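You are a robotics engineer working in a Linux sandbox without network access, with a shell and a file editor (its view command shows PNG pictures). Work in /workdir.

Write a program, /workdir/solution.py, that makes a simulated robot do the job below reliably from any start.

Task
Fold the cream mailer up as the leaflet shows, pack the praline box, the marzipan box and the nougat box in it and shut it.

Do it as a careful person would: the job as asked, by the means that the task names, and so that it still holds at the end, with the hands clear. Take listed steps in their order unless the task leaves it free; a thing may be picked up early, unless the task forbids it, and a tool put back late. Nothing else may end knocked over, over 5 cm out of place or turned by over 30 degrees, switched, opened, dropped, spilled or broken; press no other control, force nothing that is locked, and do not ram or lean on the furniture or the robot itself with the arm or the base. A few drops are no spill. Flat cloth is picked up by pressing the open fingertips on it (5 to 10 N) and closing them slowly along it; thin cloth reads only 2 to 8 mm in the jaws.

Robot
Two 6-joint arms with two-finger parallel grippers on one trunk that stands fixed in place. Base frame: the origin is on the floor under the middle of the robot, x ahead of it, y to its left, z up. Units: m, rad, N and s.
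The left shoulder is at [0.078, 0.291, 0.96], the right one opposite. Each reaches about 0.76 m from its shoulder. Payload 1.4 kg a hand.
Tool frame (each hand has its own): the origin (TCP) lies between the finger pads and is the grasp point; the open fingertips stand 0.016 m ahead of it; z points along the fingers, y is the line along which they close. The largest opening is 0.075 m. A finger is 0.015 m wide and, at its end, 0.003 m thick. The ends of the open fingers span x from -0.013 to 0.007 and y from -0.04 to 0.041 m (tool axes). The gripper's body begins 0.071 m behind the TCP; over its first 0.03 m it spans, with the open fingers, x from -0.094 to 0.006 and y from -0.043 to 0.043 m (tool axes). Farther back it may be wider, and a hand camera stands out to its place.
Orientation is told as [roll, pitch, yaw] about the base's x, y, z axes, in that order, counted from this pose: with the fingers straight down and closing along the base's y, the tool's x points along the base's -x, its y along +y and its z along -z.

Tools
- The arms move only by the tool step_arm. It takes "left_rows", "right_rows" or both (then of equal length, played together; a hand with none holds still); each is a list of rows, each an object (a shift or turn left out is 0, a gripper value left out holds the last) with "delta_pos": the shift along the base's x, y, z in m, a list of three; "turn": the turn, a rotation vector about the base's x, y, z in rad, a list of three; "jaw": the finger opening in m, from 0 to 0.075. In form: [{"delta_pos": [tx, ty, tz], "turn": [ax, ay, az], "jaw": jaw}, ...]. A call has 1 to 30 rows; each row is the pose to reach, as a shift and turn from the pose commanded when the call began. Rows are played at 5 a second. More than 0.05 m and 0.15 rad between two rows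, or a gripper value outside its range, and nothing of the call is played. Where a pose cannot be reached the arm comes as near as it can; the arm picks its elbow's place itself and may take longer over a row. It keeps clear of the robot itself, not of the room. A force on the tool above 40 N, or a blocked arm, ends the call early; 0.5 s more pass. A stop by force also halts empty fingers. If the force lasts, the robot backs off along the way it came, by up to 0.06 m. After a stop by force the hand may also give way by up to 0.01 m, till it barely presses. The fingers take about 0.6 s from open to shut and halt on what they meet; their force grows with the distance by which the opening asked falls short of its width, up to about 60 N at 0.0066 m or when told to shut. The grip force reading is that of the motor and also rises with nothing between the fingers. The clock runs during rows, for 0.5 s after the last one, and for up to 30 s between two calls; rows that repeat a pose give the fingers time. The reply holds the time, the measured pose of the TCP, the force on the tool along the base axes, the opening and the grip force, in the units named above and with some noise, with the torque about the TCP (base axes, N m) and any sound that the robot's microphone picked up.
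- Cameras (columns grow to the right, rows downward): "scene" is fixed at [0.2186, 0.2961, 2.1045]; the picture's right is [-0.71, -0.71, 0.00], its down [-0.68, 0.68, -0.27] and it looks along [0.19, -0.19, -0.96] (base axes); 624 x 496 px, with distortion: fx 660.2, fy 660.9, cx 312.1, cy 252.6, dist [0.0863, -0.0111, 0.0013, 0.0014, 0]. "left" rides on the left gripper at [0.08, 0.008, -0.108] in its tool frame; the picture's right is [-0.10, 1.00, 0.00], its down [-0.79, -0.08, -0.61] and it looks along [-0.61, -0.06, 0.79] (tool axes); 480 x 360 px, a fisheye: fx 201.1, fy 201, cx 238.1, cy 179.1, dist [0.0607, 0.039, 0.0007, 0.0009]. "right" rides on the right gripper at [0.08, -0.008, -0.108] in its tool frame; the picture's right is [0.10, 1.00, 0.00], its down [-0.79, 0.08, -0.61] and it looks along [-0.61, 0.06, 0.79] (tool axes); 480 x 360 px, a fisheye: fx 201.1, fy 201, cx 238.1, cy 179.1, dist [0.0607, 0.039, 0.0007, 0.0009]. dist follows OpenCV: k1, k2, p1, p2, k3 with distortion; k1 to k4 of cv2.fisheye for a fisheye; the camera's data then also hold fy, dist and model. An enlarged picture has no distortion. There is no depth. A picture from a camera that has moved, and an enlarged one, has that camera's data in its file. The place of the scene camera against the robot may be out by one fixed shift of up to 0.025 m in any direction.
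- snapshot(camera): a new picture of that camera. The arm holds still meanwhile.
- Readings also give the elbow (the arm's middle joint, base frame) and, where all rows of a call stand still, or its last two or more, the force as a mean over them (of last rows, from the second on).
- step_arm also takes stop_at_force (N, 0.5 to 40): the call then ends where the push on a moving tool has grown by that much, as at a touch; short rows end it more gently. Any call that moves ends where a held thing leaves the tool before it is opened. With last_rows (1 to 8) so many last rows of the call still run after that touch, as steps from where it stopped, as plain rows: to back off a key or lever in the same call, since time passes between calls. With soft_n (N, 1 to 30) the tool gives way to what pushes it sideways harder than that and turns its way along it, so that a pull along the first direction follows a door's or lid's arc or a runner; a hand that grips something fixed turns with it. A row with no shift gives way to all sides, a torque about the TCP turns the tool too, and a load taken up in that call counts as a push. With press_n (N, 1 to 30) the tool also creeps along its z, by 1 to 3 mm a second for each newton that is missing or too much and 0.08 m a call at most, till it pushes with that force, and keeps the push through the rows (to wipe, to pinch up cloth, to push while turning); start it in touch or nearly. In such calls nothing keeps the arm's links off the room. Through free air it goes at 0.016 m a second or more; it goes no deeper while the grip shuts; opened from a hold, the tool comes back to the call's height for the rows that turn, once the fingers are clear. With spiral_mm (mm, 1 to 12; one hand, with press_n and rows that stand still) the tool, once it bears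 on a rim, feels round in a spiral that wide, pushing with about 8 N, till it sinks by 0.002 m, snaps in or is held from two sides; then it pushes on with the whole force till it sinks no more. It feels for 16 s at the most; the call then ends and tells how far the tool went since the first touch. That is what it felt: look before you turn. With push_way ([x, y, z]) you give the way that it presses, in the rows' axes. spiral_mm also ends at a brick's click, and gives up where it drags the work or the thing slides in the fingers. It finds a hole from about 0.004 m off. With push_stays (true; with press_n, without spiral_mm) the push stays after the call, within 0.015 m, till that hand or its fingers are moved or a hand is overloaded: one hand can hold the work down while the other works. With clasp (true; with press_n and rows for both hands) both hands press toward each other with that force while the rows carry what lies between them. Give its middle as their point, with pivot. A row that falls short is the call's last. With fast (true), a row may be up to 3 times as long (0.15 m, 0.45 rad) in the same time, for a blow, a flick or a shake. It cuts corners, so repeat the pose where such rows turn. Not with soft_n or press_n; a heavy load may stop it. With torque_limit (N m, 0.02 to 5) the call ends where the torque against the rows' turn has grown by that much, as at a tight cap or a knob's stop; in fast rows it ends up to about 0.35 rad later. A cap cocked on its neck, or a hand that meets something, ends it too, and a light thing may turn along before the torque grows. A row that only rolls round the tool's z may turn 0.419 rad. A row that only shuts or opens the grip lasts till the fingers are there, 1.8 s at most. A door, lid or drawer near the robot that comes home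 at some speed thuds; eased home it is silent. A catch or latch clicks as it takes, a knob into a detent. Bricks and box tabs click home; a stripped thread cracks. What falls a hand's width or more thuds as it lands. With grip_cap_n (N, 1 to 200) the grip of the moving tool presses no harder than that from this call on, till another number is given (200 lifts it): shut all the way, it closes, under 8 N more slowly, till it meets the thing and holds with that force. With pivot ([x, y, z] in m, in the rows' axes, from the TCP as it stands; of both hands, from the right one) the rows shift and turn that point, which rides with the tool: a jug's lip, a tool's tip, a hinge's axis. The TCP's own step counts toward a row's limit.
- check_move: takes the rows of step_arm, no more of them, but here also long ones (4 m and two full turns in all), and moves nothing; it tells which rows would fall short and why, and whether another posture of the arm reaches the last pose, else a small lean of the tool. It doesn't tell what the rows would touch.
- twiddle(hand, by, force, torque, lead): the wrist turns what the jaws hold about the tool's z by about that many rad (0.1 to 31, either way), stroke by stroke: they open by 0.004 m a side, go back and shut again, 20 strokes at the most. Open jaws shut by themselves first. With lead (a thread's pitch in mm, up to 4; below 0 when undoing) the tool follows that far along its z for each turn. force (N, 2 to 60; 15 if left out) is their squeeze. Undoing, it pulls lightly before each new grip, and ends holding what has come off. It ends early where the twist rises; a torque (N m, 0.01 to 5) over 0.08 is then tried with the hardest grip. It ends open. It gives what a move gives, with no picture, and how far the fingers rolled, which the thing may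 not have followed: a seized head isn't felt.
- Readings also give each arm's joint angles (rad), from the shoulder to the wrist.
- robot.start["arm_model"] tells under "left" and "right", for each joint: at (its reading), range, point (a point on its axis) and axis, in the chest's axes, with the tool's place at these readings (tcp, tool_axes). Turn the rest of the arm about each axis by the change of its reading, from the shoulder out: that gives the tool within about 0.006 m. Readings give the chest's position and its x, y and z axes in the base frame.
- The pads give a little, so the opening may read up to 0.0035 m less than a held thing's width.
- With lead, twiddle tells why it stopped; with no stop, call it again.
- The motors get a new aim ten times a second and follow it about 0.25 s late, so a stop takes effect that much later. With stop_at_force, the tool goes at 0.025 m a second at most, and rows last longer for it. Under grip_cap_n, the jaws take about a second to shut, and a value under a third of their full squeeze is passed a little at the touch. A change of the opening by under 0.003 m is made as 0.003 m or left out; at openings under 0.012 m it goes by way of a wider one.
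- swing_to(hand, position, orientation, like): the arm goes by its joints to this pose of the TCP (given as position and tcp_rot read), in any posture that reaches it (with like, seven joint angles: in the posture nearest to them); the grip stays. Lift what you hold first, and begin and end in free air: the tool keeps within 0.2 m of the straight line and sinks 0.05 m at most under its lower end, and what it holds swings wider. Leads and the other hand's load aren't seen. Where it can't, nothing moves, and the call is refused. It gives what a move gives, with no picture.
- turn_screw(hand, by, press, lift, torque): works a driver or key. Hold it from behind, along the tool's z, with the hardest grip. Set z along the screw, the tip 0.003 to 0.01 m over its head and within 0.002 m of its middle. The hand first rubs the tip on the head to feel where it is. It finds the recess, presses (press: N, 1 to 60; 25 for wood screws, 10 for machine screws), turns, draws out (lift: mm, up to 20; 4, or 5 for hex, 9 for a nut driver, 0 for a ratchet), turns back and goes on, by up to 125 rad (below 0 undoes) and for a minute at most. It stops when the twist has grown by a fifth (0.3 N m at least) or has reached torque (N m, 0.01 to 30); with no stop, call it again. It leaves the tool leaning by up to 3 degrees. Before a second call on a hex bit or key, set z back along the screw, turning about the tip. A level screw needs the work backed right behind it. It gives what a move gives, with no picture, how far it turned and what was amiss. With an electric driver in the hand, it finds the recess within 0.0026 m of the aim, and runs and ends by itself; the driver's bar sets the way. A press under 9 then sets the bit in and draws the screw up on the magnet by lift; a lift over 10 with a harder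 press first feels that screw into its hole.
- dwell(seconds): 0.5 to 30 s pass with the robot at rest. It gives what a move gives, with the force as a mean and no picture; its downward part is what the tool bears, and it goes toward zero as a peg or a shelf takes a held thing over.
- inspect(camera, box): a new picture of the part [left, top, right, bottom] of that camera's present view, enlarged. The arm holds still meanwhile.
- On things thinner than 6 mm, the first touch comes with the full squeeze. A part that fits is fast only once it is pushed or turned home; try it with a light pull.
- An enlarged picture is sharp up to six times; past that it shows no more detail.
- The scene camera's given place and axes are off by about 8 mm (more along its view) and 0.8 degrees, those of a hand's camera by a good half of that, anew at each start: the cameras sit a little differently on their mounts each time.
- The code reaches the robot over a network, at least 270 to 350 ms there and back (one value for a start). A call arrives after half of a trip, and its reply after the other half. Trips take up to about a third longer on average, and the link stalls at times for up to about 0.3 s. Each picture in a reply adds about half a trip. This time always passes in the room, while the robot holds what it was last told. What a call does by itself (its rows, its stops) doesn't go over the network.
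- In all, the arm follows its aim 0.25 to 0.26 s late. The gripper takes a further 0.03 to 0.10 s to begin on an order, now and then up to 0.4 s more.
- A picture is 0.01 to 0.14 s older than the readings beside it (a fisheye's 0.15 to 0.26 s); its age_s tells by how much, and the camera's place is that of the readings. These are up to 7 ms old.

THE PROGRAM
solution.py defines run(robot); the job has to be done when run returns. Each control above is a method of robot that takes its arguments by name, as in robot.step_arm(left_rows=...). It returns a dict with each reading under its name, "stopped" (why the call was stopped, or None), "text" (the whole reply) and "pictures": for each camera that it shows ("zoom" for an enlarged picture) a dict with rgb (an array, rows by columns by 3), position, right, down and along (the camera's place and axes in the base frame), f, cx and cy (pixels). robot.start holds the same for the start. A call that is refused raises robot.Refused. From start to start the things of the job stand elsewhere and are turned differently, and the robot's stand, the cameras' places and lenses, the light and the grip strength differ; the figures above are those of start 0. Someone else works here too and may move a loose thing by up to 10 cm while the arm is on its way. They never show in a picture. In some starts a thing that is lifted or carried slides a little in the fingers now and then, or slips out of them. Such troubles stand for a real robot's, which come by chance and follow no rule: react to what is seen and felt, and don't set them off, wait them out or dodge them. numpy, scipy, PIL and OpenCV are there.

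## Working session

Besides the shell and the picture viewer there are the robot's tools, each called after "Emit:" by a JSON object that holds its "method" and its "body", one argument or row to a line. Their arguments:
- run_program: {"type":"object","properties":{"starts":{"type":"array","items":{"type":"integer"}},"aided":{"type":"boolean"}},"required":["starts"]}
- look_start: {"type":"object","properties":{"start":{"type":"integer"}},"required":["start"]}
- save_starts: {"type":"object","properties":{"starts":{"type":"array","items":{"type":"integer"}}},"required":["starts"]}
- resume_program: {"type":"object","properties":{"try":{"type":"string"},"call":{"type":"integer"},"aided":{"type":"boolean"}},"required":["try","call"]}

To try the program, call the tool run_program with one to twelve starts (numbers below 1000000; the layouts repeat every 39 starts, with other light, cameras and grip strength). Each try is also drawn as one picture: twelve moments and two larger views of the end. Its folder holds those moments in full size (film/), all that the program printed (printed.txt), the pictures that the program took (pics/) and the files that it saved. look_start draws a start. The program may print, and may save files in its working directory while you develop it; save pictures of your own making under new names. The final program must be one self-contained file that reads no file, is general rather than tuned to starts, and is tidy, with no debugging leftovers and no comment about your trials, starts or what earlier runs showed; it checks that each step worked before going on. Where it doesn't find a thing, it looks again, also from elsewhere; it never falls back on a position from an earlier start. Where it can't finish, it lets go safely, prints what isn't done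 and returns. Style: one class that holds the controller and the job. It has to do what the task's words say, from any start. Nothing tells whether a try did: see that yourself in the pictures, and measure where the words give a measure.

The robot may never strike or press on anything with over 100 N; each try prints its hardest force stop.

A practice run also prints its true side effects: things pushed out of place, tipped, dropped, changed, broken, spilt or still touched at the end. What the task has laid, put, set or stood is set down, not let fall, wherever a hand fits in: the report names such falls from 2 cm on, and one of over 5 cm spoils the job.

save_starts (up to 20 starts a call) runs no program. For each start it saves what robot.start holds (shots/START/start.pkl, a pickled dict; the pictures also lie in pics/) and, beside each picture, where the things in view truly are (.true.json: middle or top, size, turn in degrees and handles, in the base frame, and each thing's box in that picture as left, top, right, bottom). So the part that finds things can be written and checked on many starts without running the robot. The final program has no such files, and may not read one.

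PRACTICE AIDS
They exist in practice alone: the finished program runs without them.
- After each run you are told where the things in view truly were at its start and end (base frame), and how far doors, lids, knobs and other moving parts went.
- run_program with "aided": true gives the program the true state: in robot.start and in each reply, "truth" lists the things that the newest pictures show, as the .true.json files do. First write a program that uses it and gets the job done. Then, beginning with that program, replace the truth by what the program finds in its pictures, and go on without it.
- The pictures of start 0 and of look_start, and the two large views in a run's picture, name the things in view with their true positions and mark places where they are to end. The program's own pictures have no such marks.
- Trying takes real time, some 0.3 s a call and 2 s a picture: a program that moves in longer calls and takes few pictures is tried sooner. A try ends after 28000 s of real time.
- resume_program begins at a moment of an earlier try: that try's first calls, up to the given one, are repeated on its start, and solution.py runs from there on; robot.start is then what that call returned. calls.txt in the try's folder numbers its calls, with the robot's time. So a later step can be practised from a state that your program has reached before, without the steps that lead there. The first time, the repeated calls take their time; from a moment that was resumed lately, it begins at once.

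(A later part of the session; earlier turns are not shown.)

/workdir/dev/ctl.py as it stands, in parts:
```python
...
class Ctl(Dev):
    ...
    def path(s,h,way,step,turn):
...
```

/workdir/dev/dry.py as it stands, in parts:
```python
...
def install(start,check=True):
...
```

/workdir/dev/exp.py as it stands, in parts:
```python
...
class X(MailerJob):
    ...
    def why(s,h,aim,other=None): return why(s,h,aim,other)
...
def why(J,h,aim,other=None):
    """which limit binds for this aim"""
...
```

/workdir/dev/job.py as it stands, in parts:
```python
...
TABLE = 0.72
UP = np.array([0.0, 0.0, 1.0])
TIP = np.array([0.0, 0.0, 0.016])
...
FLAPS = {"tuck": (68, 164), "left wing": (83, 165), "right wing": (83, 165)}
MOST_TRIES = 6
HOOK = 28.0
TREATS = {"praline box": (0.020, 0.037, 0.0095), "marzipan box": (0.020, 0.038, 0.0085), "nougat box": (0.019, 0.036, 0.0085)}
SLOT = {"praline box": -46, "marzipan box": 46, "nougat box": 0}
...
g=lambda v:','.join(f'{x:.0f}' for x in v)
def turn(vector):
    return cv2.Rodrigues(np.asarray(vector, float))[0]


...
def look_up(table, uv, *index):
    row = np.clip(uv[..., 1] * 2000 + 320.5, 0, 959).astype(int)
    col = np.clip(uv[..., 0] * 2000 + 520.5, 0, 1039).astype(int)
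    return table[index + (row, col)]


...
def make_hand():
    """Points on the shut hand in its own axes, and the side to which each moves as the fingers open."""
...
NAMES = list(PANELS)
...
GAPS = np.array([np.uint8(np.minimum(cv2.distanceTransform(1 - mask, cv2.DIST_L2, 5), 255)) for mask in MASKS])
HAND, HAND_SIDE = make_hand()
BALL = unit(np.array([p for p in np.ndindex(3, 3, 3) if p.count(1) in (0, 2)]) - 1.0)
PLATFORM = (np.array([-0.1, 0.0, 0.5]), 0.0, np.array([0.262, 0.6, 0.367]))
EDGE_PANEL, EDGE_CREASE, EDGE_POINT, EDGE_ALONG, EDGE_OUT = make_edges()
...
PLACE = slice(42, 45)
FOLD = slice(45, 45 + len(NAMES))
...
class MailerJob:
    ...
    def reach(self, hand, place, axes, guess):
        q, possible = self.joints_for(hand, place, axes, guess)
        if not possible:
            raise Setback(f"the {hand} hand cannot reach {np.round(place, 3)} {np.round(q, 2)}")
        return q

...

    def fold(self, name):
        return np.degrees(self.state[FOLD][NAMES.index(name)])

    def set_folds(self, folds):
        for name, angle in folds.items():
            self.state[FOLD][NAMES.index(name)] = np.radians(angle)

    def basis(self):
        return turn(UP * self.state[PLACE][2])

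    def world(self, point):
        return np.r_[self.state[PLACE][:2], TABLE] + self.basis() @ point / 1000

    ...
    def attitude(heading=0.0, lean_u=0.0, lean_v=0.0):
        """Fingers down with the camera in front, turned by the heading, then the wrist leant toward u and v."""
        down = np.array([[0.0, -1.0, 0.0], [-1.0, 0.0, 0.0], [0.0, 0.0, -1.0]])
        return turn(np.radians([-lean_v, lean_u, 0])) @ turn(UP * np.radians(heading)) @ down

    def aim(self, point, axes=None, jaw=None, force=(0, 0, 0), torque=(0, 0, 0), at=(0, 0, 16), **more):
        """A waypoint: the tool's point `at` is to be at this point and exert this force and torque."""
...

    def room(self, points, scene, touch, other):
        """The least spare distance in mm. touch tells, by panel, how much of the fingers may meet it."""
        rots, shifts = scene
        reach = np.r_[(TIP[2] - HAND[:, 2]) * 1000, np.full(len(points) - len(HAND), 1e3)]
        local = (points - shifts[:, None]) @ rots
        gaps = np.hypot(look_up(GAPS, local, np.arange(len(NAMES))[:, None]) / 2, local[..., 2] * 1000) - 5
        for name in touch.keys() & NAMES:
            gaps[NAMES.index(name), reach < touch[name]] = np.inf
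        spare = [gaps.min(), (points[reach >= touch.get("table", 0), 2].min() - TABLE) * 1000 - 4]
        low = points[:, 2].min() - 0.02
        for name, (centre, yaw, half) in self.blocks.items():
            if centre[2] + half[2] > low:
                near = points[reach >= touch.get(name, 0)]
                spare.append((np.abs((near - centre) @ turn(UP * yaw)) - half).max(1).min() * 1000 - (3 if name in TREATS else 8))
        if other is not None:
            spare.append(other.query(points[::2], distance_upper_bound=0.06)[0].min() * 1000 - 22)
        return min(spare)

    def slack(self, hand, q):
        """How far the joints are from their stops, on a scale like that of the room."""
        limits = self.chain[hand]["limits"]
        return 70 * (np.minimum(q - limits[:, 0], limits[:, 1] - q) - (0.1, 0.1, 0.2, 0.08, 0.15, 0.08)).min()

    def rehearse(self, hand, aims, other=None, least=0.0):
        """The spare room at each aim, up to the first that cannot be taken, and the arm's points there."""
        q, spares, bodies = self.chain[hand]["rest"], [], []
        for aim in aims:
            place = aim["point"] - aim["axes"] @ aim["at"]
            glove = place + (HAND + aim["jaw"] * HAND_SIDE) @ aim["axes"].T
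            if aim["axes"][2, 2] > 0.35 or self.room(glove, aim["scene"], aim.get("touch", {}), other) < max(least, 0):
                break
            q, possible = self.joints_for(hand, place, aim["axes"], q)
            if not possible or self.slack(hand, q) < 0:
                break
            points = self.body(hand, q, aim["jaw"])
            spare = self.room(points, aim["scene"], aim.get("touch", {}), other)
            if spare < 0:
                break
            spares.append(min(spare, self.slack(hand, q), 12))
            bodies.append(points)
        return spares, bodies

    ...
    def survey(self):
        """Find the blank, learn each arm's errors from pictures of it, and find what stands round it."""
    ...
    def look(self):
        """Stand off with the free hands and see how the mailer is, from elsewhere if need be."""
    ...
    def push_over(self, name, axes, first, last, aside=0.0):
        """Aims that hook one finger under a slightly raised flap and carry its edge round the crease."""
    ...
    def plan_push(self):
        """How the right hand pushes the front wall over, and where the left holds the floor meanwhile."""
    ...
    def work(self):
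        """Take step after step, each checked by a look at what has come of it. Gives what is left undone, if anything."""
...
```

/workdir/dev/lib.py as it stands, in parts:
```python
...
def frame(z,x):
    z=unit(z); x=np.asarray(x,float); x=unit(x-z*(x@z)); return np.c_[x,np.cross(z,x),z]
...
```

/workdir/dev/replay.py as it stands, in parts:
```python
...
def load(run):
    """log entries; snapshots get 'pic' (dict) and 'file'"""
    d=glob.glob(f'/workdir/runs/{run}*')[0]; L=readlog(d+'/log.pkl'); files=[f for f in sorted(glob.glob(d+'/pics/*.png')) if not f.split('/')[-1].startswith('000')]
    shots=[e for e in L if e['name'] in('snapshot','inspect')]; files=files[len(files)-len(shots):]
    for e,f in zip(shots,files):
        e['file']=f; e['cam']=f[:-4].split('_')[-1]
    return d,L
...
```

```bash
cd /workdir; cat dev/exp.py dev/dry.py dev/dryall.py; cat solution.py
```

```text
import sys, pickle, time, glob
sys.path.insert(0,'/workdir/dev')
from job import *
import job
np.set_printoptions(precision=1,suppress=True,linewidth=170)
def short(n): return ''.join(w[0] for w in n.replace('cream mailer','').split()).upper() if n!='cream mailer' else 'M'
def jobname(n): return n.replace('cream mailer ','').replace('wall top','top').replace(' wall','').replace('lid wing','wing').replace(' flap','')
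g=lambda v:','.join(f'{x:.0f}' for x in v)
class Proxy:
    def __init__(s,robot,J): s._r=robot; s._J=J; s.start=robot.start; s.Refused=robot.Refused
    def __getattr__(s,name):
        def call(**kw):
            J=s._J; J.calls+=1; r=getattr(s._r,name)(**kw); J.take(r)
            with open('log.pkl','ab') as f: pickle.dump(dict(call=J.calls,name=name,reply={k:v for k,v in r.items() if k!='pictures'},state=J.state.copy(),cov=J.cov.astype(np.float32) if name=='snapshot' else None,lens=J.lens,sent=dict(J.sent),last=dict(J.last),T=dict(J.T),reading={k:v for k,v in J.reading.items() if k not in('pictures','text','truth','arm_model')},tag=J.tag,all={k:v for k,v in J.__dict__.items() if k not in('robot','reading')}|dict(reading={k:v for k,v in J.reading.items() if k!='pictures'})),f)
            return r
        return call
class X(MailerJob):
    dry=False
    def draw(s,*a): pass
    def __init__(s,robot,resume=None):
        s.calls=0; s.T={}; s.tag=''
        if isinstance(resume,tuple):
            d=glob.glob(f'/workdir/runs/{resume[0]}_*')[0]; e=[e for e in readlog(d+'/log.pkl') if e['call']==resume[1]][0]
            s.fill(robot); s.__dict__.update(e['all']); s.robot=Proxy(robot,s)
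            if e['name'] not in('snapshot','inspect'): s.reading=e['reply']
            if isinstance(s.blocks,list): s.blocks={'platform':PLATFORM,'leaflet':s.blocks[-1]}; true_blocks(s,s.T)
        elif resume:
            s.fill(robot); s.__dict__.update(pickle.load(open(resume,'rb'))); s.robot=Proxy(robot,s)
        else:
            super().__init__(Proxy(robot,s)); s.take(robot.start)
    def fill(s,robot):
        MailerJob.__init__(s,type('R',(),dict(start=pickle.load(open('/workdir/shots/12/start.pkl','rb')))))
    def true_place(s):
        m=s.T['cream mailer']; return np.r_[m['centre'][:2],np.radians(m['yaw'])]
    quiet=False
    def note(s,doing):
        s.tag=doing; print(f"== #{s.calls} {s.reading['clock']:.0f}s {doing}")
        if doing.startswith(s.until): raise SystemExit
    until=()
    def locate(s,views):
        t=time.process_time(); fit=super().locate(views)
        if s.T and not s.dry:
            m=s.T['cream mailer']; d=s.state[PLACE]-s.true_place(); d[2]=wrapped(d[2])
            o=[f"{short(n)}{t_['now']:.0f}{s.fold(jobname(n))-t_['now']:+.0f}"+('' if n in s.fresh else '?') for n,t_ in s.T.items() if 'now' in t_ and jobname(n) not in s.latched and max(abs(t_['now']),abs(s.fold(jobname(n))))>4]
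            print(f"#{s.calls} {''.join(v['hand'][0] for v in views)} fit{fit*100:.0f} {g(s.true_place()*[1000,1000,57.3])} e{g(d*[1000,1000,57.3])}"+(f" tilt{m['tilt']}" if m['tilt'] else ''),*o)
        elif not s.dry: print(f"#{s.calls} fit{fit*100:.0f} {g(s.state[PLACE]*[1000,1000,57.3])}",*[f'{short(n)}{s.fold(n):.0f}' for n in NAMES if n not in s.latched and abs(s.fold(n))>4])
        return fit
    def why(s,h,aim,other=None): return why(s,h,aim,other)
    def peak(s,h,name,folds): s.show([h],f'peak {g(folds.values())}')
    def take(s,r):
        s.fresh={t['name'] for t in r.get('truth',[])}
        s.T.update({t['name']:t for t in r.get('truth',[])})
    def mark(s,name):
        s.tag=name; d={k:v for k,v in s.__dict__.items() if k!='robot'}; d['reading']={k:v for k,v in s.reading.items() if k!='pictures'}
        pickle.dump(d,open(f'{name}.pkl','wb')); print(f'[{name} call {s.calls}]')
    def truth(s):
        m=s.T.get('cream mailer')
        return ((f"{m['centre'][0]*1000:.0f},{m['centre'][1]*1000:.0f},{m['yaw']:.0f}"+(f" tilt{m['tilt']}" if m['tilt'] else '')) if m else '')+' '+' '.join(f"{short(n)}={t['now']:.0f}{'' if n in s.fresh else '?'}" for n,t in s.T.items() if 'now' in t and abs(t['now'])>1.4)
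    def show(s,hands=HANDS,tag=''):
        L=s.reading; o=f"{tag} {L['clock']:.0f}s"
        for h in hands:
            p,R=s.pose(h); at=s.last[h]['at']; pd,Rd=s.true_pose(h,s.last[h]['q'])
            o+=f" {h[0]}={g(s.local(p+R@at))} e={g((p+R@at-pd-Rd@at)@s.basis()*1000)} r={np.degrees(np.linalg.norm(turn_of(R@Rd.T))):.0f} F={','.join(f'{x:.1f}' for x in s.force(h)@s.basis())} w={L[h+'_width']*1000:.0f}"
        ex=[l for l in L['text'].split('\n') if l and not l.startswith(('left_','right_','left joints','right joints','clock','chest'))]
        print(f'#{s.calls}',o,L['stopped'] or '',ex or '','|',s.truth())
    def go(s,left=None,right=None,tag='',quiet=False,free=False,**kw):
        ways={h:(w if isinstance(w,list) else [w]) for h,w in(('left',left),('right',right)) if w is not None}
        ok=s.travel(ways,**kw) if free else s.move(ways,**kw)
        if not quiet or not ok: s.show(ways,tag)
        return ok
    def st(s,h,aims,tag='',**kw):
        ok=s.steer(h,aims,**kw); s.show([h],tag+f' trim{g(s.trim[h]*1000)}'); return ok
    def use_truth(s):
        for n,t in s.T.items():
            if 'now' in t and n in s.fresh and jobname(n) in NAMES: s.state[FOLD.start+NAMES.index(jobname(n))]=np.radians(t['now']); s.rests[jobname(n)]=s.rests[jobname(n)] if any(CARRIES[NAMES.index(jobname(n)),NAMES.index(v[0])] for v in s.held.values()) else t['now']
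    def zoom(s,p,half):
        if not hasattr(s,'cam'): s.cam={k:v for k,v in s.snap('scene').items() if k not in('rgb','smooth')}
        c=s.cam; P=s.world(np.array(p,float)); u=project(c,P); r=half/1000/np.linalg.norm(P-c['place'])*c['f']
        s.robot.inspect(camera='scene',box=[int(max(0,u[0]-r)),int(max(0,u[1]-r*.8)),int(min(623,u[0]+r)),int(min(495,u[1]+r*.8))])
def base(p,yaw=0,pitch=0,roll=0,**kw):
    return dict(point=np.array(p,float),axes=Rotation.from_euler('zyx',[yaw,pitch,roll],degrees=True).as_matrix()@DOWNWARD,**kw)
def readlog(f):
    out=[]
    with open(f,'rb') as h:
        while True:
            try: out.append(pickle.load(h))
            except EOFError: return out

def desc(J,name,p):
    if not p: return 'NONE'
    h,gr,hold,path=p; o=h[0]
    for f in (path[0],path[-1]):
        a=J.on_panel(name,gr,J.scene(f)); z=-a['axes'][:,2]@J.basis(); o+=f" [{g(f.values())}] up={g(z*100)}"
    return o+f" hold {g(J.local(hold['point'])[:2])} lean {np.degrees(np.arccos(-hold['axes'][2,2])):.0f}"

def why(J,h,aim,other=None):
    """which limit binds for this aim"""
    place=aim['point']-aim['axes']@aim['at']; q,ok=J.joints_for(h,place,aim['axes'],J.chain[h]['rest']); P=J.body(h,q,aim['jaw']); rots,shifts=aim['scene']; touch=aim.get('touch',{})
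    reach=np.r_[(TIP[2]-HAND[:,2])*1000,np.full(len(P)-len(HAND),1e3)]; loc=(P-shifts[:,None])@rots
    gaps=np.hypot(look_up(GAPS,loc,np.arange(len(NAMES))[:,None])/2,loc[...,2]*1000)-5; D={}
    part=lambda i:'arm' if i>=len(HAND) else g(HAND[i]*1000)
    for k,n in enumerate(NAMES):
        x=np.where(reach<touch.get(n,0),99,gaps[k]); D[n+'@'+part(x.argmin())]=x.min()
    x=np.where(reach>=touch.get('table',0),(P[:,2]-TABLE)*1000-4,99); D['table@'+part(x.argmin())]=x.min()
    for i,(c,yaw,half) in J.blocks.items():
        x=np.where(reach<touch.get(i,0),99,(np.abs((P-c)@turn(UP*yaw))-half).max(1)*1000-8); D[f'{i}@'+part(x.argmin())]=x.min()
    lim=J.chain[h]['limits']; x=70*(np.minimum(q-lim[:,0],lim[:,1]-q)-(0.1,0.1,0.2,0.08,0.15,0.08)); D[f'joint{x.argmin()}']=x.min() if ok else -99
    if other is not None: D['other']=other.query(P)[0].min()*1000-22
    return ' '.join(f'{k}={v:.0f}' for k,v in sorted(D.items(),key=lambda x:x[1])[:3])

def true_blocks(J,T):
    for n in TREATS:
        t=T[n]; J.blocks[n]=(np.array(t['centre']),np.radians(t['yaw']),np.array(TREATS[n]))
    t=T['marzipan box']; J.blocks['board']=(np.r_[t['centre'][:2],.725],np.radians(t['yaw']),np.array([.12,.07,.005]))
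import sys, os, pickle, types, runpy
sys.path.insert(0,'/workdir/dev')
import exp, job
from exp import *
from scipy.spatial import cKDTree
from plot import Plot, save
def cloud(w):
    F=[]
    for z in np.r_[16:-30:-3,-30:-65:-6]:
        xs=np.interp(z,[-54,-49,-40,-21,16],[-96,-75,-57,-39,-7]); t=np.interp(z,[-64,-50,-40,-11,16],[24,22,18.6,6.6,2])
        for x in np.linspace(xs,6.5,max(3,int((6.5-xs)/5))):
            for s in(1,-1): F+=[(x,s*w/2,z),(x,s*(w/2+t),z)]
    B=[(x,y,z) for x in np.linspace(-96,6,14) for y in np.linspace(-43,43,12) for z in(-58,-72,-85) if z!=-72 or abs(y)>42 or x in(-96,6)]
    B+=[(-44+29*np.cos(a),29*np.sin(a),z) for a in np.arange(0,6.28,.3) for z in np.arange(-85,-200,-8)]
    B+=[(x,y,-125) for x in np.arange(-15,75,6) for y in(-7,7)]+[(85+x,y,-115+z) for x in(-16,0,16) for y in(-22,0,22) for z in(-16,0,16)]
    return np.array(F+B)/1000
def panel_cloud(k):
    uv=np.stack(np.meshgrid(np.arange(-230,230,3.),np.arange(-130,290,3.)),-1).reshape(-1,2)/1000; uv=uv[covered(MASKS[k],uv)]; return np.c_[uv,0*uv[:,0]]
PC=[panel_cloud(k) for k in range(len(NAMES))]
def body(J,h,row):
    p,R=J.true_pose(h,row['q']); C=cloud(row['jaw']*1000); pts=J.forward(h,row['q'])[2]
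    arm=np.concatenate([np.linspace(pts[i],pts[i+1],8) for i in(1,2,3)]); return p+C@R.T,C,arm
SHOTS=[]
def draw(J,title=''):
    rots,shifts=J.frames(); P=[Plot(-260,260,-10,300,400,gx=50,title=title+' u-z'),Plot(-220,300,-10,300,400,gx=50,title='v-z'),Plot(-260,260,-150,160,400,gx=50,title='u-v')]; ax=[[0,2],[1,2],[0,1]]
    for p,a in zip(P,ax):
        for k,n in enumerate(NAMES): p.line(J.local(np.c_[np.array(PANELS[n][3])/1000,np.zeros(len(PANELS[n][3]))]@rots[k].T+shifts[k])[:,a],6,True)
        for i,h in enumerate(HANDS):
            W,_,arm=body(J,h,J.last[h]); p.dots(J.local(W)[:,a],i,.6); p.line(J.local(arm)[:,a],i,t=2)
    SHOTS.extend(P); save(SHOTS[-15:],3)
class Fake:
    class Refused(Exception): pass
    def __init__(s,start): s.start=start; s.clock=0
    def reply(s):
        J=s.J; r=dict(clock=s.clock,stopped=None,text='')
        for h in HANDS:
            q=J.last[h]['q']; p,R=J.forward(h,q)[:2]
            r.update({h+'_position':p,h+'_tcp_rot':Rotation.from_matrix(R@DOWNWARD).as_euler('xyz'),h+'_joint angles':np.insert(q,2,0),h+'_width':max(J.jaw[h],0.002),h+'_ft_force':np.zeros(3),h+'_wrist_torque':np.zeros(3),h+'_grip_force':0})
        return r
    def step_arm(s,**kw):
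        for h in HANDS:
            rows=kw.get(h+'_rows')
            if rows:
                P=np.array([[0,0,0]]+[r['delta_pos'] for r in rows]); Q=Rotation.from_rotvec([[0,0,0]]+[r['turn'] for r in rows])
                a=np.linalg.norm(np.diff(P,axis=0),axis=1).max(); b=(Q[1:]*Q[:-1].inv()).magnitude().max(); n=len(rows)
                if a>0.048 or b>0.145: print('   !! ROW TOO LONG',h,round(a,3),round(b,3))
        s.clock+=n*.2+.85; return s.reply()
    def dwell(s,seconds): s.clock+=seconds; return s.reply()
EDGES=[300,216,256,170,192,162,288,310,276,162,240,308,284,162,240,208,288,162,292,284,232,208,162,280,296,228,162,162,162,228,308,292,240,162,310,208,200,248,260]
LEAF={}
def install(start,check=True):
    L=pickle.load(open('/workdir/dev/layouts.pkl','rb'))[start%39]; m=L['cream mailer']; st=pickle.load(open(f'/workdir/shots/{start%39}/start.pkl','rb')); F=Fake(st)
    init=X.__init__
    def new(s,robot,resume=None):
        init(s,robot,resume); s.robot=F; F.J=s; s.dry=True; F.clock=0
        if not resume:
            s.state[PLACE]=*m['centre'][:2],np.radians(m['yaw']); s.T=dict(L); true_blocks(s,L); s.table_edge=EDGES[start%39]/1000
            s.blocks['leaflet']=(np.array([LEAF.get(start%39,EDGES[start%39]+450)/1000+.1,m['centre'][1]-.03,.72]),0.,np.array([.1,.2,.3]))
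    X.__init__=new
    def snap(s,c): F.clock+=.6; return dict(hand=c)
    X.snap=snap; X.track=lambda s,*a,**k:1.0; X.seat_camera=X.track; X.zoom=X.use_truth=lambda s,*a,**k:None; X.search_blank=lambda s,v:(1.0,s.state[PLACE].copy())
    X.mark=lambda s,n:print(f'[{n}] {F.clock:.0f}s'); X.draw=draw; X.show=lambda s,*a:None
    move=X.move
    def checked(s,ways,pace=30,trimmed=False,cap=200):
        plans={h:s.plan(h,a,pace) for h,a in ways.items()}; n=max(map(len,plans.values())); worst={}; state=s.state.copy()
        def note(k,d,i):
            if d<worst.get(k,(1e9,))[0]: worst[k]=(d,i)
        for i in range(1,n):
            rows={h:plans[h][min(i,len(plans[h])-1)] if h in plans else s.last[h] for h in HANDS}
            for h in plans:
                for name,a in rows[h].get('folds',{}).items(): state[FOLD.start+NAMES.index(name)]=np.radians(a)
            rots,shifts=s.frames(state); B={h:body(s,h,rows[h]) for h in HANDS}
            Cm={h:body(s,h,dict(rows[h],q=s.inverse(h,*s.command(h,rows[h]),rows[h]['q'])[0])) if np.abs(rows[h]['load']).max()>3 else B[h] for h in HANDS}
            note('cmd hands',cKDTree(Cm['left'][0]).query(Cm['right'][0])[0].min()*1000-10,i)
            note('hands',cKDTree(B['left'][0]).query(B['right'][0])[0].min()*1000-20,i)
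            note('arms',min(cKDTree(B['left'][2]).query(B['right'][2])[0].min()-0.08,cKDTree(B['left'][2]).query(B['right'][0])[0].min()-.04,cKDTree(B['right'][2]).query(B['left'][0])[0].min()-.04)*1000-20,i)
            for h in HANDS:
                W,C,arm=B[h]; far=C[:,2]<-0.006; T=cKDTree(W[far])
                if h in plans:
                    note(h+' table',(W[far,2].min()-TABLE)*1000-8,i); lim=s.chain[h]['limits']; d=np.minimum(rows[h]['q']-lim[:,0],lim[:,1]-rows[h]['q']); d[2]-=.15; note(f'{h} joint{d.argmin()}',d.min()*100-6,i)
                    low=W[W[:,2]<0.93]
                    if len(low): note(h+' platform',(low[:,0].min()-0.14)*1000,i)
                for k,name in enumerate(NAMES):
                    if not any(name in a.get('touch',{}) for a in ways.get(h,[])) and (h in plans): note(f'{h}~{name}',T.query(PC[k]@rots[k].T+shifts[k],distance_upper_bound=.02)[0].min()*1000-5,i)
        bad={k:v for k,v in worst.items() if v[0]<0}
        if bad:
            fr=[f for f in __import__('traceback').extract_stack() if f.name not in('go','st','steer','travel','checked','<module>','_run_code','run_path','_run_module_code')][-2:]
            print('  ',' '.join(f'{f.name}:{f.lineno}' for f in fr),f'({n-1} rows)',', '.join(f'{k} {d:.0f}@{i}' for k,(d,i) in bad.items()))
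        return move(s,ways,pace,trimmed,cap)
    if check: X.move=checked
    def locate(s,views):
        s.rests.update({n:s.fold(n) for n,l in zip(NAMES,s.led()) if not l}); return 1.0
    X.locate=locate; X.spot_treat=lambda s,v,n:n in s.blocks; X.gripping=lambda s,h:h in s.held or bool(s.carried); X.check_grip=lambda s,n:None; X.survey=lambda s:s.look()
    roll=X.roll_side
    def rolled(s,*a): roll(s,*a); s.clicks=2
    X.roll_side=rolled
    return F
if __name__=='__main__':
    F=install(int(sys.argv[1]) if len(sys.argv)>1 else 4); os.makedirs('/tmp/dry',exist_ok=True); os.chdir('/tmp/dry')
    runpy.run_path('/workdir/solution.py')['run'](F); print('dry time',round(F.clock))
import sys; sys.path.insert(0,'/workdir/dev')
from dry import *
start=int(sys.argv[1]); F=install(start,len(sys.argv)>2); os.makedirs('/tmp/dry',exist_ok=True); os.chdir('/tmp/dry')
job.MOST_TRIES=1
J=X(F); t0=time.time()
def note(s,d): print(f"== {d} sim {F.clock:.0f} cpu {time.time()-t0:.0f} at {g(s.state[PLACE]*[1000,1000,57.3])}",flush=True)
X.note=note
J.survey(); print('LEFT:',J.work(),f'sim {F.clock:.0f} cpu {time.time()-t0:.0f}')
import sys, re; sys.path.insert(0,'/workdir/dev')
from exp import *
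def run(robot):
    J=X(robot,('048',294)); A=J.attitude
    F={h+p:90 for h in HANDS for p in SIDE+EARS}|{'back':89,'front':89}; J.set_folds(F); J.rests.update(F)
    J.fold_flaps('left',{'tuck':157,'left wing':WING_PEAK},'lid',5,-46); J.look(); J.mark('tuck')
    J.fold_flaps('right',{'right wing':WING_PEAK},'tuck',J.fold('lid'),J.fold('lid')); J.look(); J.mark('rw')
    J.shut(); J.draw(); J.look(); J.mark('shut')
```

```bash
cd /workdir; python3 - <<'E'
import re
s=open('dev/job.py').read()
s=s.replace('''    def fold(self, name):
        return np.degrees(self.state[FOLD][NAMES.index(name)])''','''    def fold(self, name):
        return float(np.degrees(self.state[FOLD][NAMES.index(name)]))''')
open('dev/job.py','w').write(s)
E
grep -n '\] \* (' dev/job.py | cut -c1-170; sed -n 753,768p dev/job.py; timeout 550 python3 dev/dryall.py 12 2>&1 | tail -50
```

```text
161:                for out in (along[::-1] * (1, -1), along[::-1] * (-1, 1)):
211:            x, y = (x * gain + 2 * k[2] * x * y + k[3] * (r2 + 2 * x * x),
212:                    y * gain + k[2] * (r2 + 2 * y * y) + 2 * k[3] * x * y)
377:        return np.linalg.lstsq(self.leverage(hand, dict(row, q=q))[:, :3] * (weight / STIFFNESS)[:, None], behind * weight)[0]
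384:            rows += rows[-1:] * (length - len(rows))
607:        normal = unit(tangent[:, ::-1] * (1, -1))
627:        line = sum(sample(view["smooth"], pixels + d * normal[:, None, ::-1] * (1, -1)) for d in (-1.2, 0, 1.2)) / 3
753:            return shade - shade[..., :1] * (0, 1, 1)
776:        return max(xs[np.argmax(steps)] * (max(steps) > 0.08), PLATFORM[0][0] + PLATFORM[2][0])
840:                normal = unit(along[:, ::-1] * (1, -1))
946:            way = [dict(point=place + axes @ TIP + rise * UP)] * (rise > 0)
947:            way += [dict(aim, point=aim["point"] + fall * UP, swing=True)] + [aim] * (fall > 0)
1343:        ways = list(product(["front"] * (self.fold("front") > 50) + [side + " wing" for side in HANDS if self.fold("back") > 20], HANDS))
1833:        return [name for name in ["tuck"] * (hand == "left") + [hand + " wing"] if self.fold(name) < FLAPS[name][0]]
1838:        panels = ["lid"] * (self.fold(other + " wing") < 25) + [name for name in ("tuck", other + " wing") if self.fold(name) > 55 and name not in flaps]
            return shade - shade[..., :1] * (0, 1, 1)

        colour, seen, points = self.top_view(view, TABLE, 0.008)
        wood = split(colour[seen & (points[..., 0] > self.table_edge) & (points[..., 1] > -0.4)])
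        if len(wood) > 200:
            warm = np.percentile(wood[:, 2], 15)
            self.wood[view["hand"]] = np.median(wood[wood[:, 2] < warm + 0.3], 0)
        return np.float32(split(view["smooth"]) - self.wood[view["hand"]])

    def off_blank(self, points):
        """Which of these points on the table lie well clear of the flat blank."""
        return look_up(GAPS.min(0), self.local(points) / 1000) > 30

    def find_table_edge(self, views):
        """Where the table begins: ahead of that line the wood's grain runs across, and no joints of the floor show."""
        rough, count = 0, 0
== raising the wing sim 12 cpu 0 at 421,167,-84
wing [ 17.2 -24.1  95.5] [ 17.2 -24.1  95.5] hold [-50. 181.   4.] 10.000000000000085
== raising the back wall sim 97 cpu 31 at 355,200,-113
back 162.0 [113.1 184.8   0. ] [-1.  -0.3  0. ] [-60. -42.   4.]
crease [445. 240. -92.] 75.0 [-40. -82.   4.] [-37.3 -48.6  79. ]
== raising the front wall sim 195 cpu 145 at 445,240,-92
Setback in raising the front wall: the hands find no place where they can work on the mailer.
LEFT: raising the front wall sim 199 cpu 305
```

```bash
cd /workdir; cat > /tmp/d1.py <<'E'
import sys; sys.path.insert(0,'/workdir/dev')
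from dry import *
import cProfile, pstats
F=install(12,False); os.makedirs('/tmp/dry',exist_ok=True); os.chdir('/tmp/dry')
J=X(F)
J.state[PLACE]=.445,.24,np.radians(-92)
f={'back':90,'lid':-33,'right wing':45,'left back ear':-38,'right back ear':-38,'front':38}
J.set_folds(f); J.rests.update(f); J.look()
for fr in (31,38):
  J.set_folds({'front':fr}); J.rests['front']=fr
  for heading, lean_u, lean_v in product((90, -90, 75, -75, 105, -105), (20, 28, 36), (-14, -24)):
    axes = J.attitude(heading, lean_u, lean_v)
    aims = sum(J.push_over("front", axes, J.fold("front"), FRONT_PEAK, 24)[:2], [])[::2]
    sp=J.rehearse('right',aims)[0]
    print(fr,heading,lean_u,lean_v,len(sp),len(aims), J.why('right',aims[len(sp)]) if len(sp)<len(aims) else min(sp))
pr=cProfile.Profile(); pr.enable()
try: print(J.plan_push())
except Setback as e: print(e)
pr.disable(); pstats.Stats(pr).sort_stats('tottime').print_stats(12)
E
python3 /tmp/d1.py 2>&1 | cut -c1-150 | awk 'NR>30'
```

```text
31 -105 20 -14 0 7 joint5=-99 right front ear@-28,0,-8=27 table@-22,-5,-1=38
31 -105 20 -24 0 7 joint5=-99 platform@103,-22,-133=19 right front ear@-22,0,-1=27
31 -105 28 -14 0 7 joint5=-99 right front ear@-34,0,-15=22 table@-22,-5,-1=31
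31 -105 28 -24 0 7 joint5=-99 platform@103,-22,-133=19 right front ear@-28,0,-8=23
31 -105 36 -14 0 7 joint5=-99 right front ear@-34,0,-15=15 table@-22,-5,-1=24
31 -105 36 -24 0 7 joint5=-99 right front ear@-34,0,-15=16 platform@103,-22,-133=19
38 90 20 -14 3 7 joint2=-99 right front ear@6,0,-15=36 front@arm=37
38 90 20 -24 6 7 joint2=-99 floor@6,2,16=39 front@6,-46,-60=40
38 90 28 -14 7 7 12
38 90 28 -24 7 7 12
38 90 36 -14 7 7 12
38 90 36 -24 7 7 12
38 -90 20 -14 0 7 joint5=-99 right front ear@-28,0,-8=26 front@6,-46,-60=38
38 -90 20 -24 0 7 joint5=-99 right front ear@-28,0,-8=26 platform@103,-22,-133=34
38 -90 28 -14 0 7 joint5=-99 right front ear@-28,0,-8=21 front@6,-46,-60=37
38 -90 28 -24 0 7 joint5=-99 right front ear@-34,0,-15=22 platform@103,-22,-133=34
38 -90 36 -14 0 7 joint5=-99 right front ear@-34,0,-15=14 front@6,-46,-60=37
38 -90 36 -24 0 7 joint5=-99 right front ear@-34,0,-15=16 platform@103,-22,-133=33
38 75 20 -14 3 7 joint2=-99 right front ear@6,0,-15=34 front@-23,31,-85=37
38 75 20 -24 6 7 joint2=-99 right front ear@6,0,-15=15 floor@6,2,16=22
38 75 28 -14 7 7 12
38 75 28 -24 7 7 12
38 75 36 -14 7 7 12
38 75 36 -24 7 7 12
38 -75 20 -14 0 7 joint5=-99 right front ear@-34,-8,-15=30 front@6,-46,-60=40
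38 -75 20 -24 0 7 joint5=-99 right front ear@-28,-6,-8=30 front@6,-46,-60=37
38 -75 28 -14 0 7 joint5=-99 right front ear@-34,-8,-15=24 front@6,-46,-60=39
38 -75 28 -24 0 7 joint5=-99 right front ear@-34,-8,-15=24 front@6,-46,-60=37
38 -75 36 -14 0 7 joint5=-99 right front ear@-34,-8,-15=16 front@-9,-46,-60=38
38 -75 36 -24 0 7 joint5=-99 right front ear@-34,-8,-15=18 front@6,-46,-72=37
38 105 20 -14 3 7 joint2=-99 right front ear@6,8,-15=37 front@-23,15,-60=37
38 105 20 -24 6 7 joint2=-99 platform@arm=31 floor@6,2,16=39
38 105 28 -14 7 7 12
38 105 28 -24 7 7 12
38 105 36 -14 7 7 12
38 105 36 -24 7 7 12
38 -105 20 -14 0 7 joint5=-99 right front ear@-28,0,-8=27 front@6,-46,-72=37
38 -105 20 -24 0 7 joint5=-99 platform@103,-22,-133=24 right front ear@-22,0,-1=28
38 -105 28 -14 0 7 joint5=-99 right front ear@-34,0,-15=22 front@6,-31,-60=37
38 -105 28 -24 0 7 joint5=-99 right front ear@-28,0,-8=23 platform@103,-22,-133=24
38 -105 36 -14 0 7 joint5=-99 right front ear@-34,0,-15=15 table@-22,-5,-1=31
38 -105 36 -24 0 7 joint5=-99 right front ear@-34,0,-15=16 platform@103,-22,-133=24
(array([[ 0.8, -0.1, -0.6],
       [ 0.1, -1. ,  0.2],
       [-0.6, -0.2, -0.8]]), {'point': array([0.5, 0.3, 0.7]), 'axes': array([[-0.9,  0.1,  0.5],
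       [-0. ,  1. , -0.2],
       [-0.5, -0.2, -0.8]]), 'at': array([0., 0., 0.]), 'jaw': 0.0, 'touch': {'floor': 14, 'table': 14}})
         2201302 function calls (2201272 primitive calls) in 11.816 seconds

   Ordered by: internal time
   List reduced from 167 to 12 due to restriction <12>

   ncalls  tottime  percall  cumtime  percall filename:lineno(function)
     5933    5.316    0.001    9.273    0.002 /workdir/dev/job.py:899(room)
     6239    1.440    0.000    1.653    0.000 /workdir/dev/job.py:126(look_up)
   112138    1.348    0.000    1.348    0.000 {method 'reduce' of 'numpy.ufunc' objects}
    81643    0.759    0.000    0.759    0.000 {Rodrigues}
        3    0.226    0.075    9.920    3.307 /workdir/dev/job.py:1197(find_hold)
     2148    0.168    0.000    0.324    0.000 /workdir/dev/job.py:269(forward)
      720    0.159    0.000    0.671    0.001 /workdir/dev/job.py:488(frames)
     5706    0.158    0.000   10.169    0.002 /workdir/dev/job.py:922(rehearse)
   129304    0.108    0.000    0.108    0.000 {built-in method numpy.array}
     5706    0.090    0.000    0.223    0.000 /workdir/dev/job.py:468(attitude)
```

```bash
cd /workdir; python3 - <<'E'
s=open('dev/job.py').read()
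a=s.index('    def room(self, points, scene, touch, other):'); b=s.index('    def slack(self, hand, q):')
s=s[:a]+'''    def room(self, points, scene, touch, other, least=-np.inf):
        """The least spare distance in mm, up to a roomy one. touch tells, by panel, how much of the fingers may meet it."""
        (rots, shifts), reach = scene, FROM_TIP[:len(points)]
        spare = min(ROOMY, (points[reach >= touch.get("table", 0), 2].min() - TABLE) * 1000 - 4)
        if other is not None and spare >= least:
            spare = min(spare, other.query(points[::2], eps=0.1, distance_upper_bound=(22 + ROOMY) / 1000)[0].min() * 1000 - 22)
        if spare < least:
            return spare
        heights = points @ rots[:, :, 2].T - (shifts * rots[:, :, 2]).sum(1)
        near, panel = np.nonzero((np.abs(heights) < (5 + ROOMY) / 1000) & (reach[:, None] >= [touch.get(name, 0) for name in NAMES]))
        local = np.einsum("ni,nij->nj", points[near] - shifts[panel], rots[panel])
        spare = np.hypot(look_up(GAPS, local, panel) / 2, local[:, 2] * 1000).min(initial=spare + 5) - 5
        low, high = points.min(0) - 0.025, points.max(0) + 0.025
        for name, (centre, yaw, half) in self.blocks.items():
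            extent = np.abs(frame := turn(UP * yaw)) @ half
            if (centre + extent > low).all() and (centre - extent < high).all():
                beyond = np.abs(frame.T @ (points[reach >= touch.get(name, 0)] - centre).T) - half[:, None]
                spare = min(spare, beyond.max(0).min() * 1000 - (3 if name in TREATS else 8))
        return spare

'''+s[b:]
s=s.replace('''HAND, HAND_SIDE = make_hand()
''','''HAND, HAND_SIDE = make_hand()
FROM_TIP = np.r_[(TIP[2] - HAND[:, 2]) * 1000, np.full(200, 1e3)]
''')
s=s.replace('MOST_TRIES = 6\n','MOST_TRIES = 6\nROOMY = 12.0\n')
s=s.replace('''self.room(glove, aim["scene"], aim.get("touch", {}), other) < max(least, 0):''','''self.room(glove, aim["scene"], aim.get("touch", {}), other, least) < least:''')
s=s.replace('''q, spares, bodies = self.chain[hand]["rest"], [], []
''','''q, spares, bodies, least = self.chain[hand]["rest"], [], [], max(least, 0)
''')
s=s.replace("spares.append(min(spare, self.slack(hand, q), 12))","spares.append(min(spare, self.slack(hand, q)))")
s=s.replace('''    row = np.clip(uv[..., 1] * 2000 + 320.5, 0, 959).astype(int)
    col = np.clip(uv[..., 0] * 2000 + 520.5, 0, 1039).astype(int)''','''    row = np.minimum(np.maximum(uv[..., 1] * 2000 + 320.5, 0), 959).astype(int)
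    col = np.minimum(np.maximum(uv[..., 0] * 2000 + 520.5, 0), 1039).astype(int)''')
open('dev/job.py','w').write(s)
E
cat > dev/dryall.py <<'E'
import sys; sys.path.insert(0,'/workdir/dev')
from dry import *
import cProfile, pstats
"""dryall.py START [step-number] [check] [prof]"""
start=int(sys.argv[1]); F=install(start,'check' in sys.argv); os.makedirs('/tmp/dry',exist_ok=True); os.chdir('/tmp/dry')
job.MOST_TRIES=1
J=X(F); t0=time.process_time(); n=0
def note(s,d):
    global n; n+=1
    pickle.dump({k:v for k,v in s.__dict__.items() if k!='robot'},open(f'/tmp/dry/s{start}_{n}.pkl','wb'))
    print(f"== {n} {d} sim {F.clock:.0f} cpu {time.process_time()-t0:.0f} at {g(s.state[PLACE]*[1000,1000,57.3])}",flush=True)
X.note=note
if len(sys.argv)>2 and sys.argv[2].isdigit(): J.__dict__.update(pickle.load(open(f'/tmp/dry/s{start}_{sys.argv[2]}.pkl','rb'))); n=int(sys.argv[2])-1
else: J.survey()
pr=cProfile.Profile()
if 'prof' in sys.argv: pr.enable()
print('LEFT:',J.work(),f'sim {F.clock:.0f} cpu {time.process_time()-t0:.0f}')
if 'prof' in sys.argv: pr.disable(); pstats.Stats(pr).strip_dirs().sort_stats('cumtime').print_stats(32)
E
export OMP_NUM_THREADS=1 OPENBLAS_NUM_THREADS=1; timeout 550 python3 dev/dryall.py 12 prof 2>&1 | tail -50 | cut -c1-130
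```

```text
== 1 raising the wing sim 12 cpu 0 at 421,167,-84
wing [ 17.2 -24.1  95.5] [ 17.2 -24.1  95.5] hold [-50. 181.   4.] 10.000000000000085
== 2 raising the back wall sim 97 cpu 16 at 355,200,-113
back 162.0 [113.1 184.8   0. ] [-1.  -0.3  0. ] [-60. -42.   4.]
crease [445. 240. -92.] 75.0 [-40. -82.   4.] [-37.3 -48.6  79. ]
== 3 raising the front wall sim 195 cpu 64 at 445,240,-92
Setback in raising the front wall: the hands find no place where they can work on the mailer.
LEFT: raising the front wall sim 199 cpu 116
         53896206 function calls (53894013 primitive calls) in 133.006 seconds

   Ordered by: cumulative time
   List reduced from 366 to 32 due to restriction <32>

   ncalls  tottime  percall  cumtime  percall filename:lineno(function)
        1    0.000    0.000  133.006  133.006 job.py:2060(work)
        7    0.010    0.001  129.881   18.554 job.py:1307(suppose)
   217101    4.240    0.000   92.004    0.000 job.py:926(rehearse)
       23    0.045    0.002   91.197    3.965 job.py:1593(plan_push)
      107    5.387    0.050   85.727    0.801 job.py:1201(find_hold)
        3    0.000    0.000   83.714   27.905 job.py:1334(arrange)
   229523   41.396    0.000   64.394    0.000 job.py:901(room)
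        1    0.000    0.000   57.614   57.614 job.py:1609(push_front)
        1    0.000    0.000   54.791   54.791 job.py:1537(raise_back)
        1    0.000    0.000   48.014   48.014 job.py:1564(crease_front)
       10    0.001    0.000   46.507    4.651 job.py:1566(plan)
        3    0.036    0.012   22.707    7.569 job.py:1520(plan_back)
        1    0.000    0.000   20.312   20.312 job.py:1500(raise_wing)
      885    0.093    0.000   20.107    0.023 job.py:1453(push_over)
     7785    0.273    0.000   19.762    0.003 job.py:306(joints_for)
        3    0.000    0.000   19.401    6.467 job.py:1491(plan_wing)
    18055    0.400    0.000   19.362    0.001 job.py:1422(by_flap)
    16160    0.192    0.000   17.835    0.001 job.py:1458(at)
     7813    1.829    0.000   17.756    0.002 job.py:281(inverse)
  1964028    1.595    0.000   17.091    0.000 job.py:58(turn)
      940    0.004    0.000   16.100    0.017 job.py:1472(bodies)
  2021430   15.881    0.000   15.881    0.000 {Rodrigues}
    18407    0.562    0.000   15.553    0.001 job.py:881(scene)
    18407    3.667    0.000   14.857    0.001 job.py:490(frames)
       10    0.001    0.000   14.010    1.401 job.py:1553(plan_crease)
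    87535    5.966    0.000   11.737    0.000 job.py:271(forward)
   771511    7.118    0.000   11.498    0.000 _index_tricks_impl.py:344(__getitem__)
   219235    2.328    0.000    6.496    0.000 job.py:470(attitude)
  1840445    6.129    0.000    6.129    0.000 {method 'reduce' of 'numpy.ufunc' objects}
    84828    1.603    0.000    5.396    0.000 numeric.py:1556(cross)
   534736    0.697    0.000    4.683    0.000 fromnumeric.py:51(_wrapfunc)
     6804    0.258    0.000    4.321    0.001 job.py:891(body)
```

```bash
cd /workdir; export OMP_NUM_THREADS=1; cat > /tmp/d1.py <<'E'
import sys; sys.path.insert(0,'/workdir/dev')
from dry import *
F=install(12,False); os.makedirs('/tmp/dry',exist_ok=True); os.chdir('/tmp/dry')
J=X(F); J.__dict__.update(pickle.load(open('/tmp/dry/s12_3.pkl','rb')))
print({n:round(J.fold(n)) for n in NAMES if abs(J.fold(n))>1}, J.blocks['leaflet'])
for heading, lean_u, lean_v in product((90,  75,  105), (28, 36), (-14, -24)):
    axes = J.attitude(heading, lean_u, lean_v)
    aims = sum(J.push_over("front", axes, J.fold("front"), FRONT_PEAK, 24)[:2], [])[::2]
    sp,b=J.rehearse('right',aims)
    print(heading,lean_u,lean_v,len(sp),len(aims), J.why('right',aims[len(sp)]) if len(sp)<len(aims) else min(sp))
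    if len(sp)==len(aims):
      other=cKDTree(np.concatenate(b))
      if heading==90:
       for spot in ((-20,12),(-45,12)):
        for way in ((0,-12,-10),(0,-23,-10),(0,-23,-20),(-30,-23,-20),(-60,-23,-10),(-90,-23,-10),(-90,-12,-10),(-90,-23,-20)):
          aim=dict(point=J.world(np.r_[spot,4.]),axes=J.basis()@J.attitude(*way),at=TIP,jaw=0,touch={'floor':14,'table':14},scene=aims[-1]['scene'])
          print('    ',spot,way,J.why('left',aim,other))
E
python3 /tmp/d1.py 2>&1 | cut -c1-150 | head -60
```

```text
{'front': 38, 'back': 91, 'lid': -31, 'right back ear': -38, 'right wing': -2, 'left back ear': -38} (array([0.8, 0.1, 0.7]), 0.0, array([0.1, 0.2, 0.
90 28 -14 7 7 12.0
     (-20, 12) (0, -12, -10) other=-17 lid@-67,15,-60=-5 back@-51,19,-42=-5
     (-20, 12) (0, -23, -10) back@-51,19,-42=-5 lid@-81,15,-85=-5 left wing@-81,15,-85=-4
     (-20, 12) (0, -23, -20) left wing@-81,31,-60=-5 lid@-92,-22,-53=-4 back@-61,19,-42=-3
     (-20, 12) (-30, -23, -20) other=-18 lid@-81,46,-60=-5 front@6,-22,-53=-1
     (-20, 12) (-60, -23, -10) other=-21 lid@-81,46,-60=-5 front@6,-22,-53=3
     (-20, 12) (-90, -23, -10) other=-20 front@6,-31,-60=1 lid@6,46,-60=9
     (-20, 12) (-90, -12, -10) other=-21 front@6,-22,-53=4 floor@6,-5,-1=12
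     (-20, 12) (-90, -23, -20) other=-21 front@6,-22,-53=-5 floor@6,-5,-1=8
     (-45, 12) (0, -12, -10) lid@-67,15,-60=-5 left wing@-67,15,-60=-5 back@-51,19,-42=-5
     (-45, 12) (0, -23, -10) left wing@-81,15,-85=-5 back@-49,15,-32=-5 lid@-67,0,-60=-5
     (-45, 12) (0, -23, -20) left wing@-81,31,-60=-5 lid@-92,-22,-53=-4 back@-61,19,-42=-2
     (-45, 12) (-30, -23, -20) left wing@-81,46,-60=-5 lid@-81,46,-60=-4 front@6,-22,-53=-1
     (-45, 12) (-60, -23, -10) other=-19 lid@-81,46,-60=-5 front@6,-22,-53=3
     (-45, 12) (-90, -23, -10) other=-19 front@6,-31,-60=1 left front ear@6,-31,-60=4
     (-45, 12) (-90, -12, -10) other=-21 front@6,-22,-53=4 floor@6,-5,-1=12
     (-45, 12) (-90, -23, -20) other=-21 front@6,-22,-53=-5 left front ear@6,-15,-60=3
90 28 -24 7 7 12.0
     (-20, 12) (0, -12, -10) other=-16 lid@-67,15,-60=-5 back@-51,19,-42=-5
     (-20, 12) (0, -23, -10) back@-51,19,-42=-5 lid@-81,15,-85=-5 left wing@-81,15,-85=-4
     (-20, 12) (0, -23, -20) left wing@-81,31,-60=-5 lid@-92,-22,-53=-4 back@-61,19,-42=-3
     (-20, 12) (-30, -23, -20) other=-11 lid@-81,46,-60=-5 front@6,-22,-53=-1
     (-20, 12) (-60, -23, -10) other=-20 lid@-81,46,-60=-5 front@6,-22,-53=3
     (-20, 12) (-90, -23, -10) other=-20 front@6,-31,-60=1 lid@6,46,-60=9
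     (-20, 12) (-90, -12, -10) other=-21 front@6,-22,-53=4 floor@6,-5,-1=12
     (-20, 12) (-90, -23, -20) other=-20 front@6,-22,-53=-5 floor@6,-5,-1=8
     (-45, 12) (0, -12, -10) lid@-67,15,-60=-5 left wing@-67,15,-60=-5 back@-51,19,-42=-5
     (-45, 12) (0, -23, -10) left wing@-81,15,-85=-5 back@-49,15,-32=-5 lid@-67,0,-60=-5
     (-45, 12) (0, -23, -20) left wing@-81,31,-60=-5 lid@-92,-22,-53=-4 back@-61,19,-42=-2
     (-45, 12) (-30, -23, -20) left wing@-81,46,-60=-5 lid@-81,46,-60=-4 front@6,-22,-53=-1
     (-45, 12) (-60, -23, -10) other=-12 lid@-81,46,-60=-5 front@6,-22,-53=3
     (-45, 12) (-90, -23, -10) other=-21 front@6,-31,-60=1 left front ear@6,-31,-60=4
     (-45, 12) (-90, -12, -10) other=-21 front@6,-22,-53=4 floor@6,-5,-1=12
     (-45, 12) (-90, -23, -20) other=-20 front@6,-22,-53=-5 left front ear@6,-15,-60=3
90 36 -14 7 7 12.0
     (-20, 12) (0, -12, -10) other=-12 lid@-67,15,-60=-5 back@-51,19,-42=-5
     (-20, 12) (0, -23, -10) back@-51,19,-42=-5 lid@-81,15,-85=-5 left wing@-81,15,-85=-4
     (-20, 12) (0, -23, -20) left wing@-81,31,-60=-5 lid@-92,-22,-53=-4 back@-61,19,-42=-3
     (-20, 12) (-30, -23, -20) other=-11 lid@-81,46,-60=-5 front@6,-22,-53=-1
     (-20, 12) (-60, -23, -10) other=-20 lid@-81,46,-60=-5 front@6,-22,-53=3
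     (-20, 12) (-90, -23, -10) other=-20 front@6,-31,-60=1 lid@6,46,-60=9
     (-20, 12) (-90, -12, -10) other=-21 front@6,-22,-53=4 floor@6,-5,-1=12
     (-20, 12) (-90, -23, -20) other=-21 front@6,-22,-53=-5 floor@6,-5,-1=8
     (-45, 12) (0, -12, -10) lid@-67,15,-60=-5 left wing@-67,15,-60=-5 back@-51,19,-42=-5
     (-45, 12) (0, -23, -10) left wing@-81,15,-85=-5 back@-49,15,-32=-5 lid@-67,0,-60=-5
     (-45, 12) (0, -23, -20) left wing@-81,31,-60=-5 lid@-92,-22,-53=-4 back@-61,19,-42=-2
     (-45, 12) (-30, -23, -20) left wing@-81,46,-60=-5 lid@-81,46,-60=-4 front@6,-22,-53=-1
     (-45, 12) (-60, -23, -10) other=-18 lid@-81,46,-60=-5 front@6,-22,-53=3
     (-45, 12) (-90, -23, -10) other=-19 front@6,-31,-60=1 left front ear@6,-31,-60=4
     (-45, 12) (-90, -12, -10) other=-20 front@6,-22,-53=4 floor@6,-5,-1=12
     (-45, 12) (-90, -23, -20) other=-18 front@6,-22,-53=-5 left front ear@6,-15,-60=3
90 36 -24 7 7 12.0
     (-20, 12) (0, -12, -10) other=-10 lid@-67,15,-60=-5 back@-51,19,-42=-5
     (-20, 12) (0, -23, -10) back@-51,19,-42=-5 lid@-81,15,-85=-5 left wing@-81,15,-85=-4
     (-20, 12) (0, -23, -20) left wing@-81,31,-60=-5 lid@-92,-22,-53=-4 back@-61,19,-42=-3
     (-20, 12) (-30, -23, -20) other=-6 lid@-81,46,-60=-5 front@6,-22,-53=-1
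     (-20, 12) (-60, -23, -10) other=-18 lid@-81,46,-60=-5 front@6,-22,-53=3
     (-20, 12) (-90, -23, -10) other=-21 front@6,-31,-60=1 lid@6,46,-60=9
     (-20, 12) (-90, -12, -10) other=-21 front@6,-22,-53=4 floor@6,-5,-1=12
```

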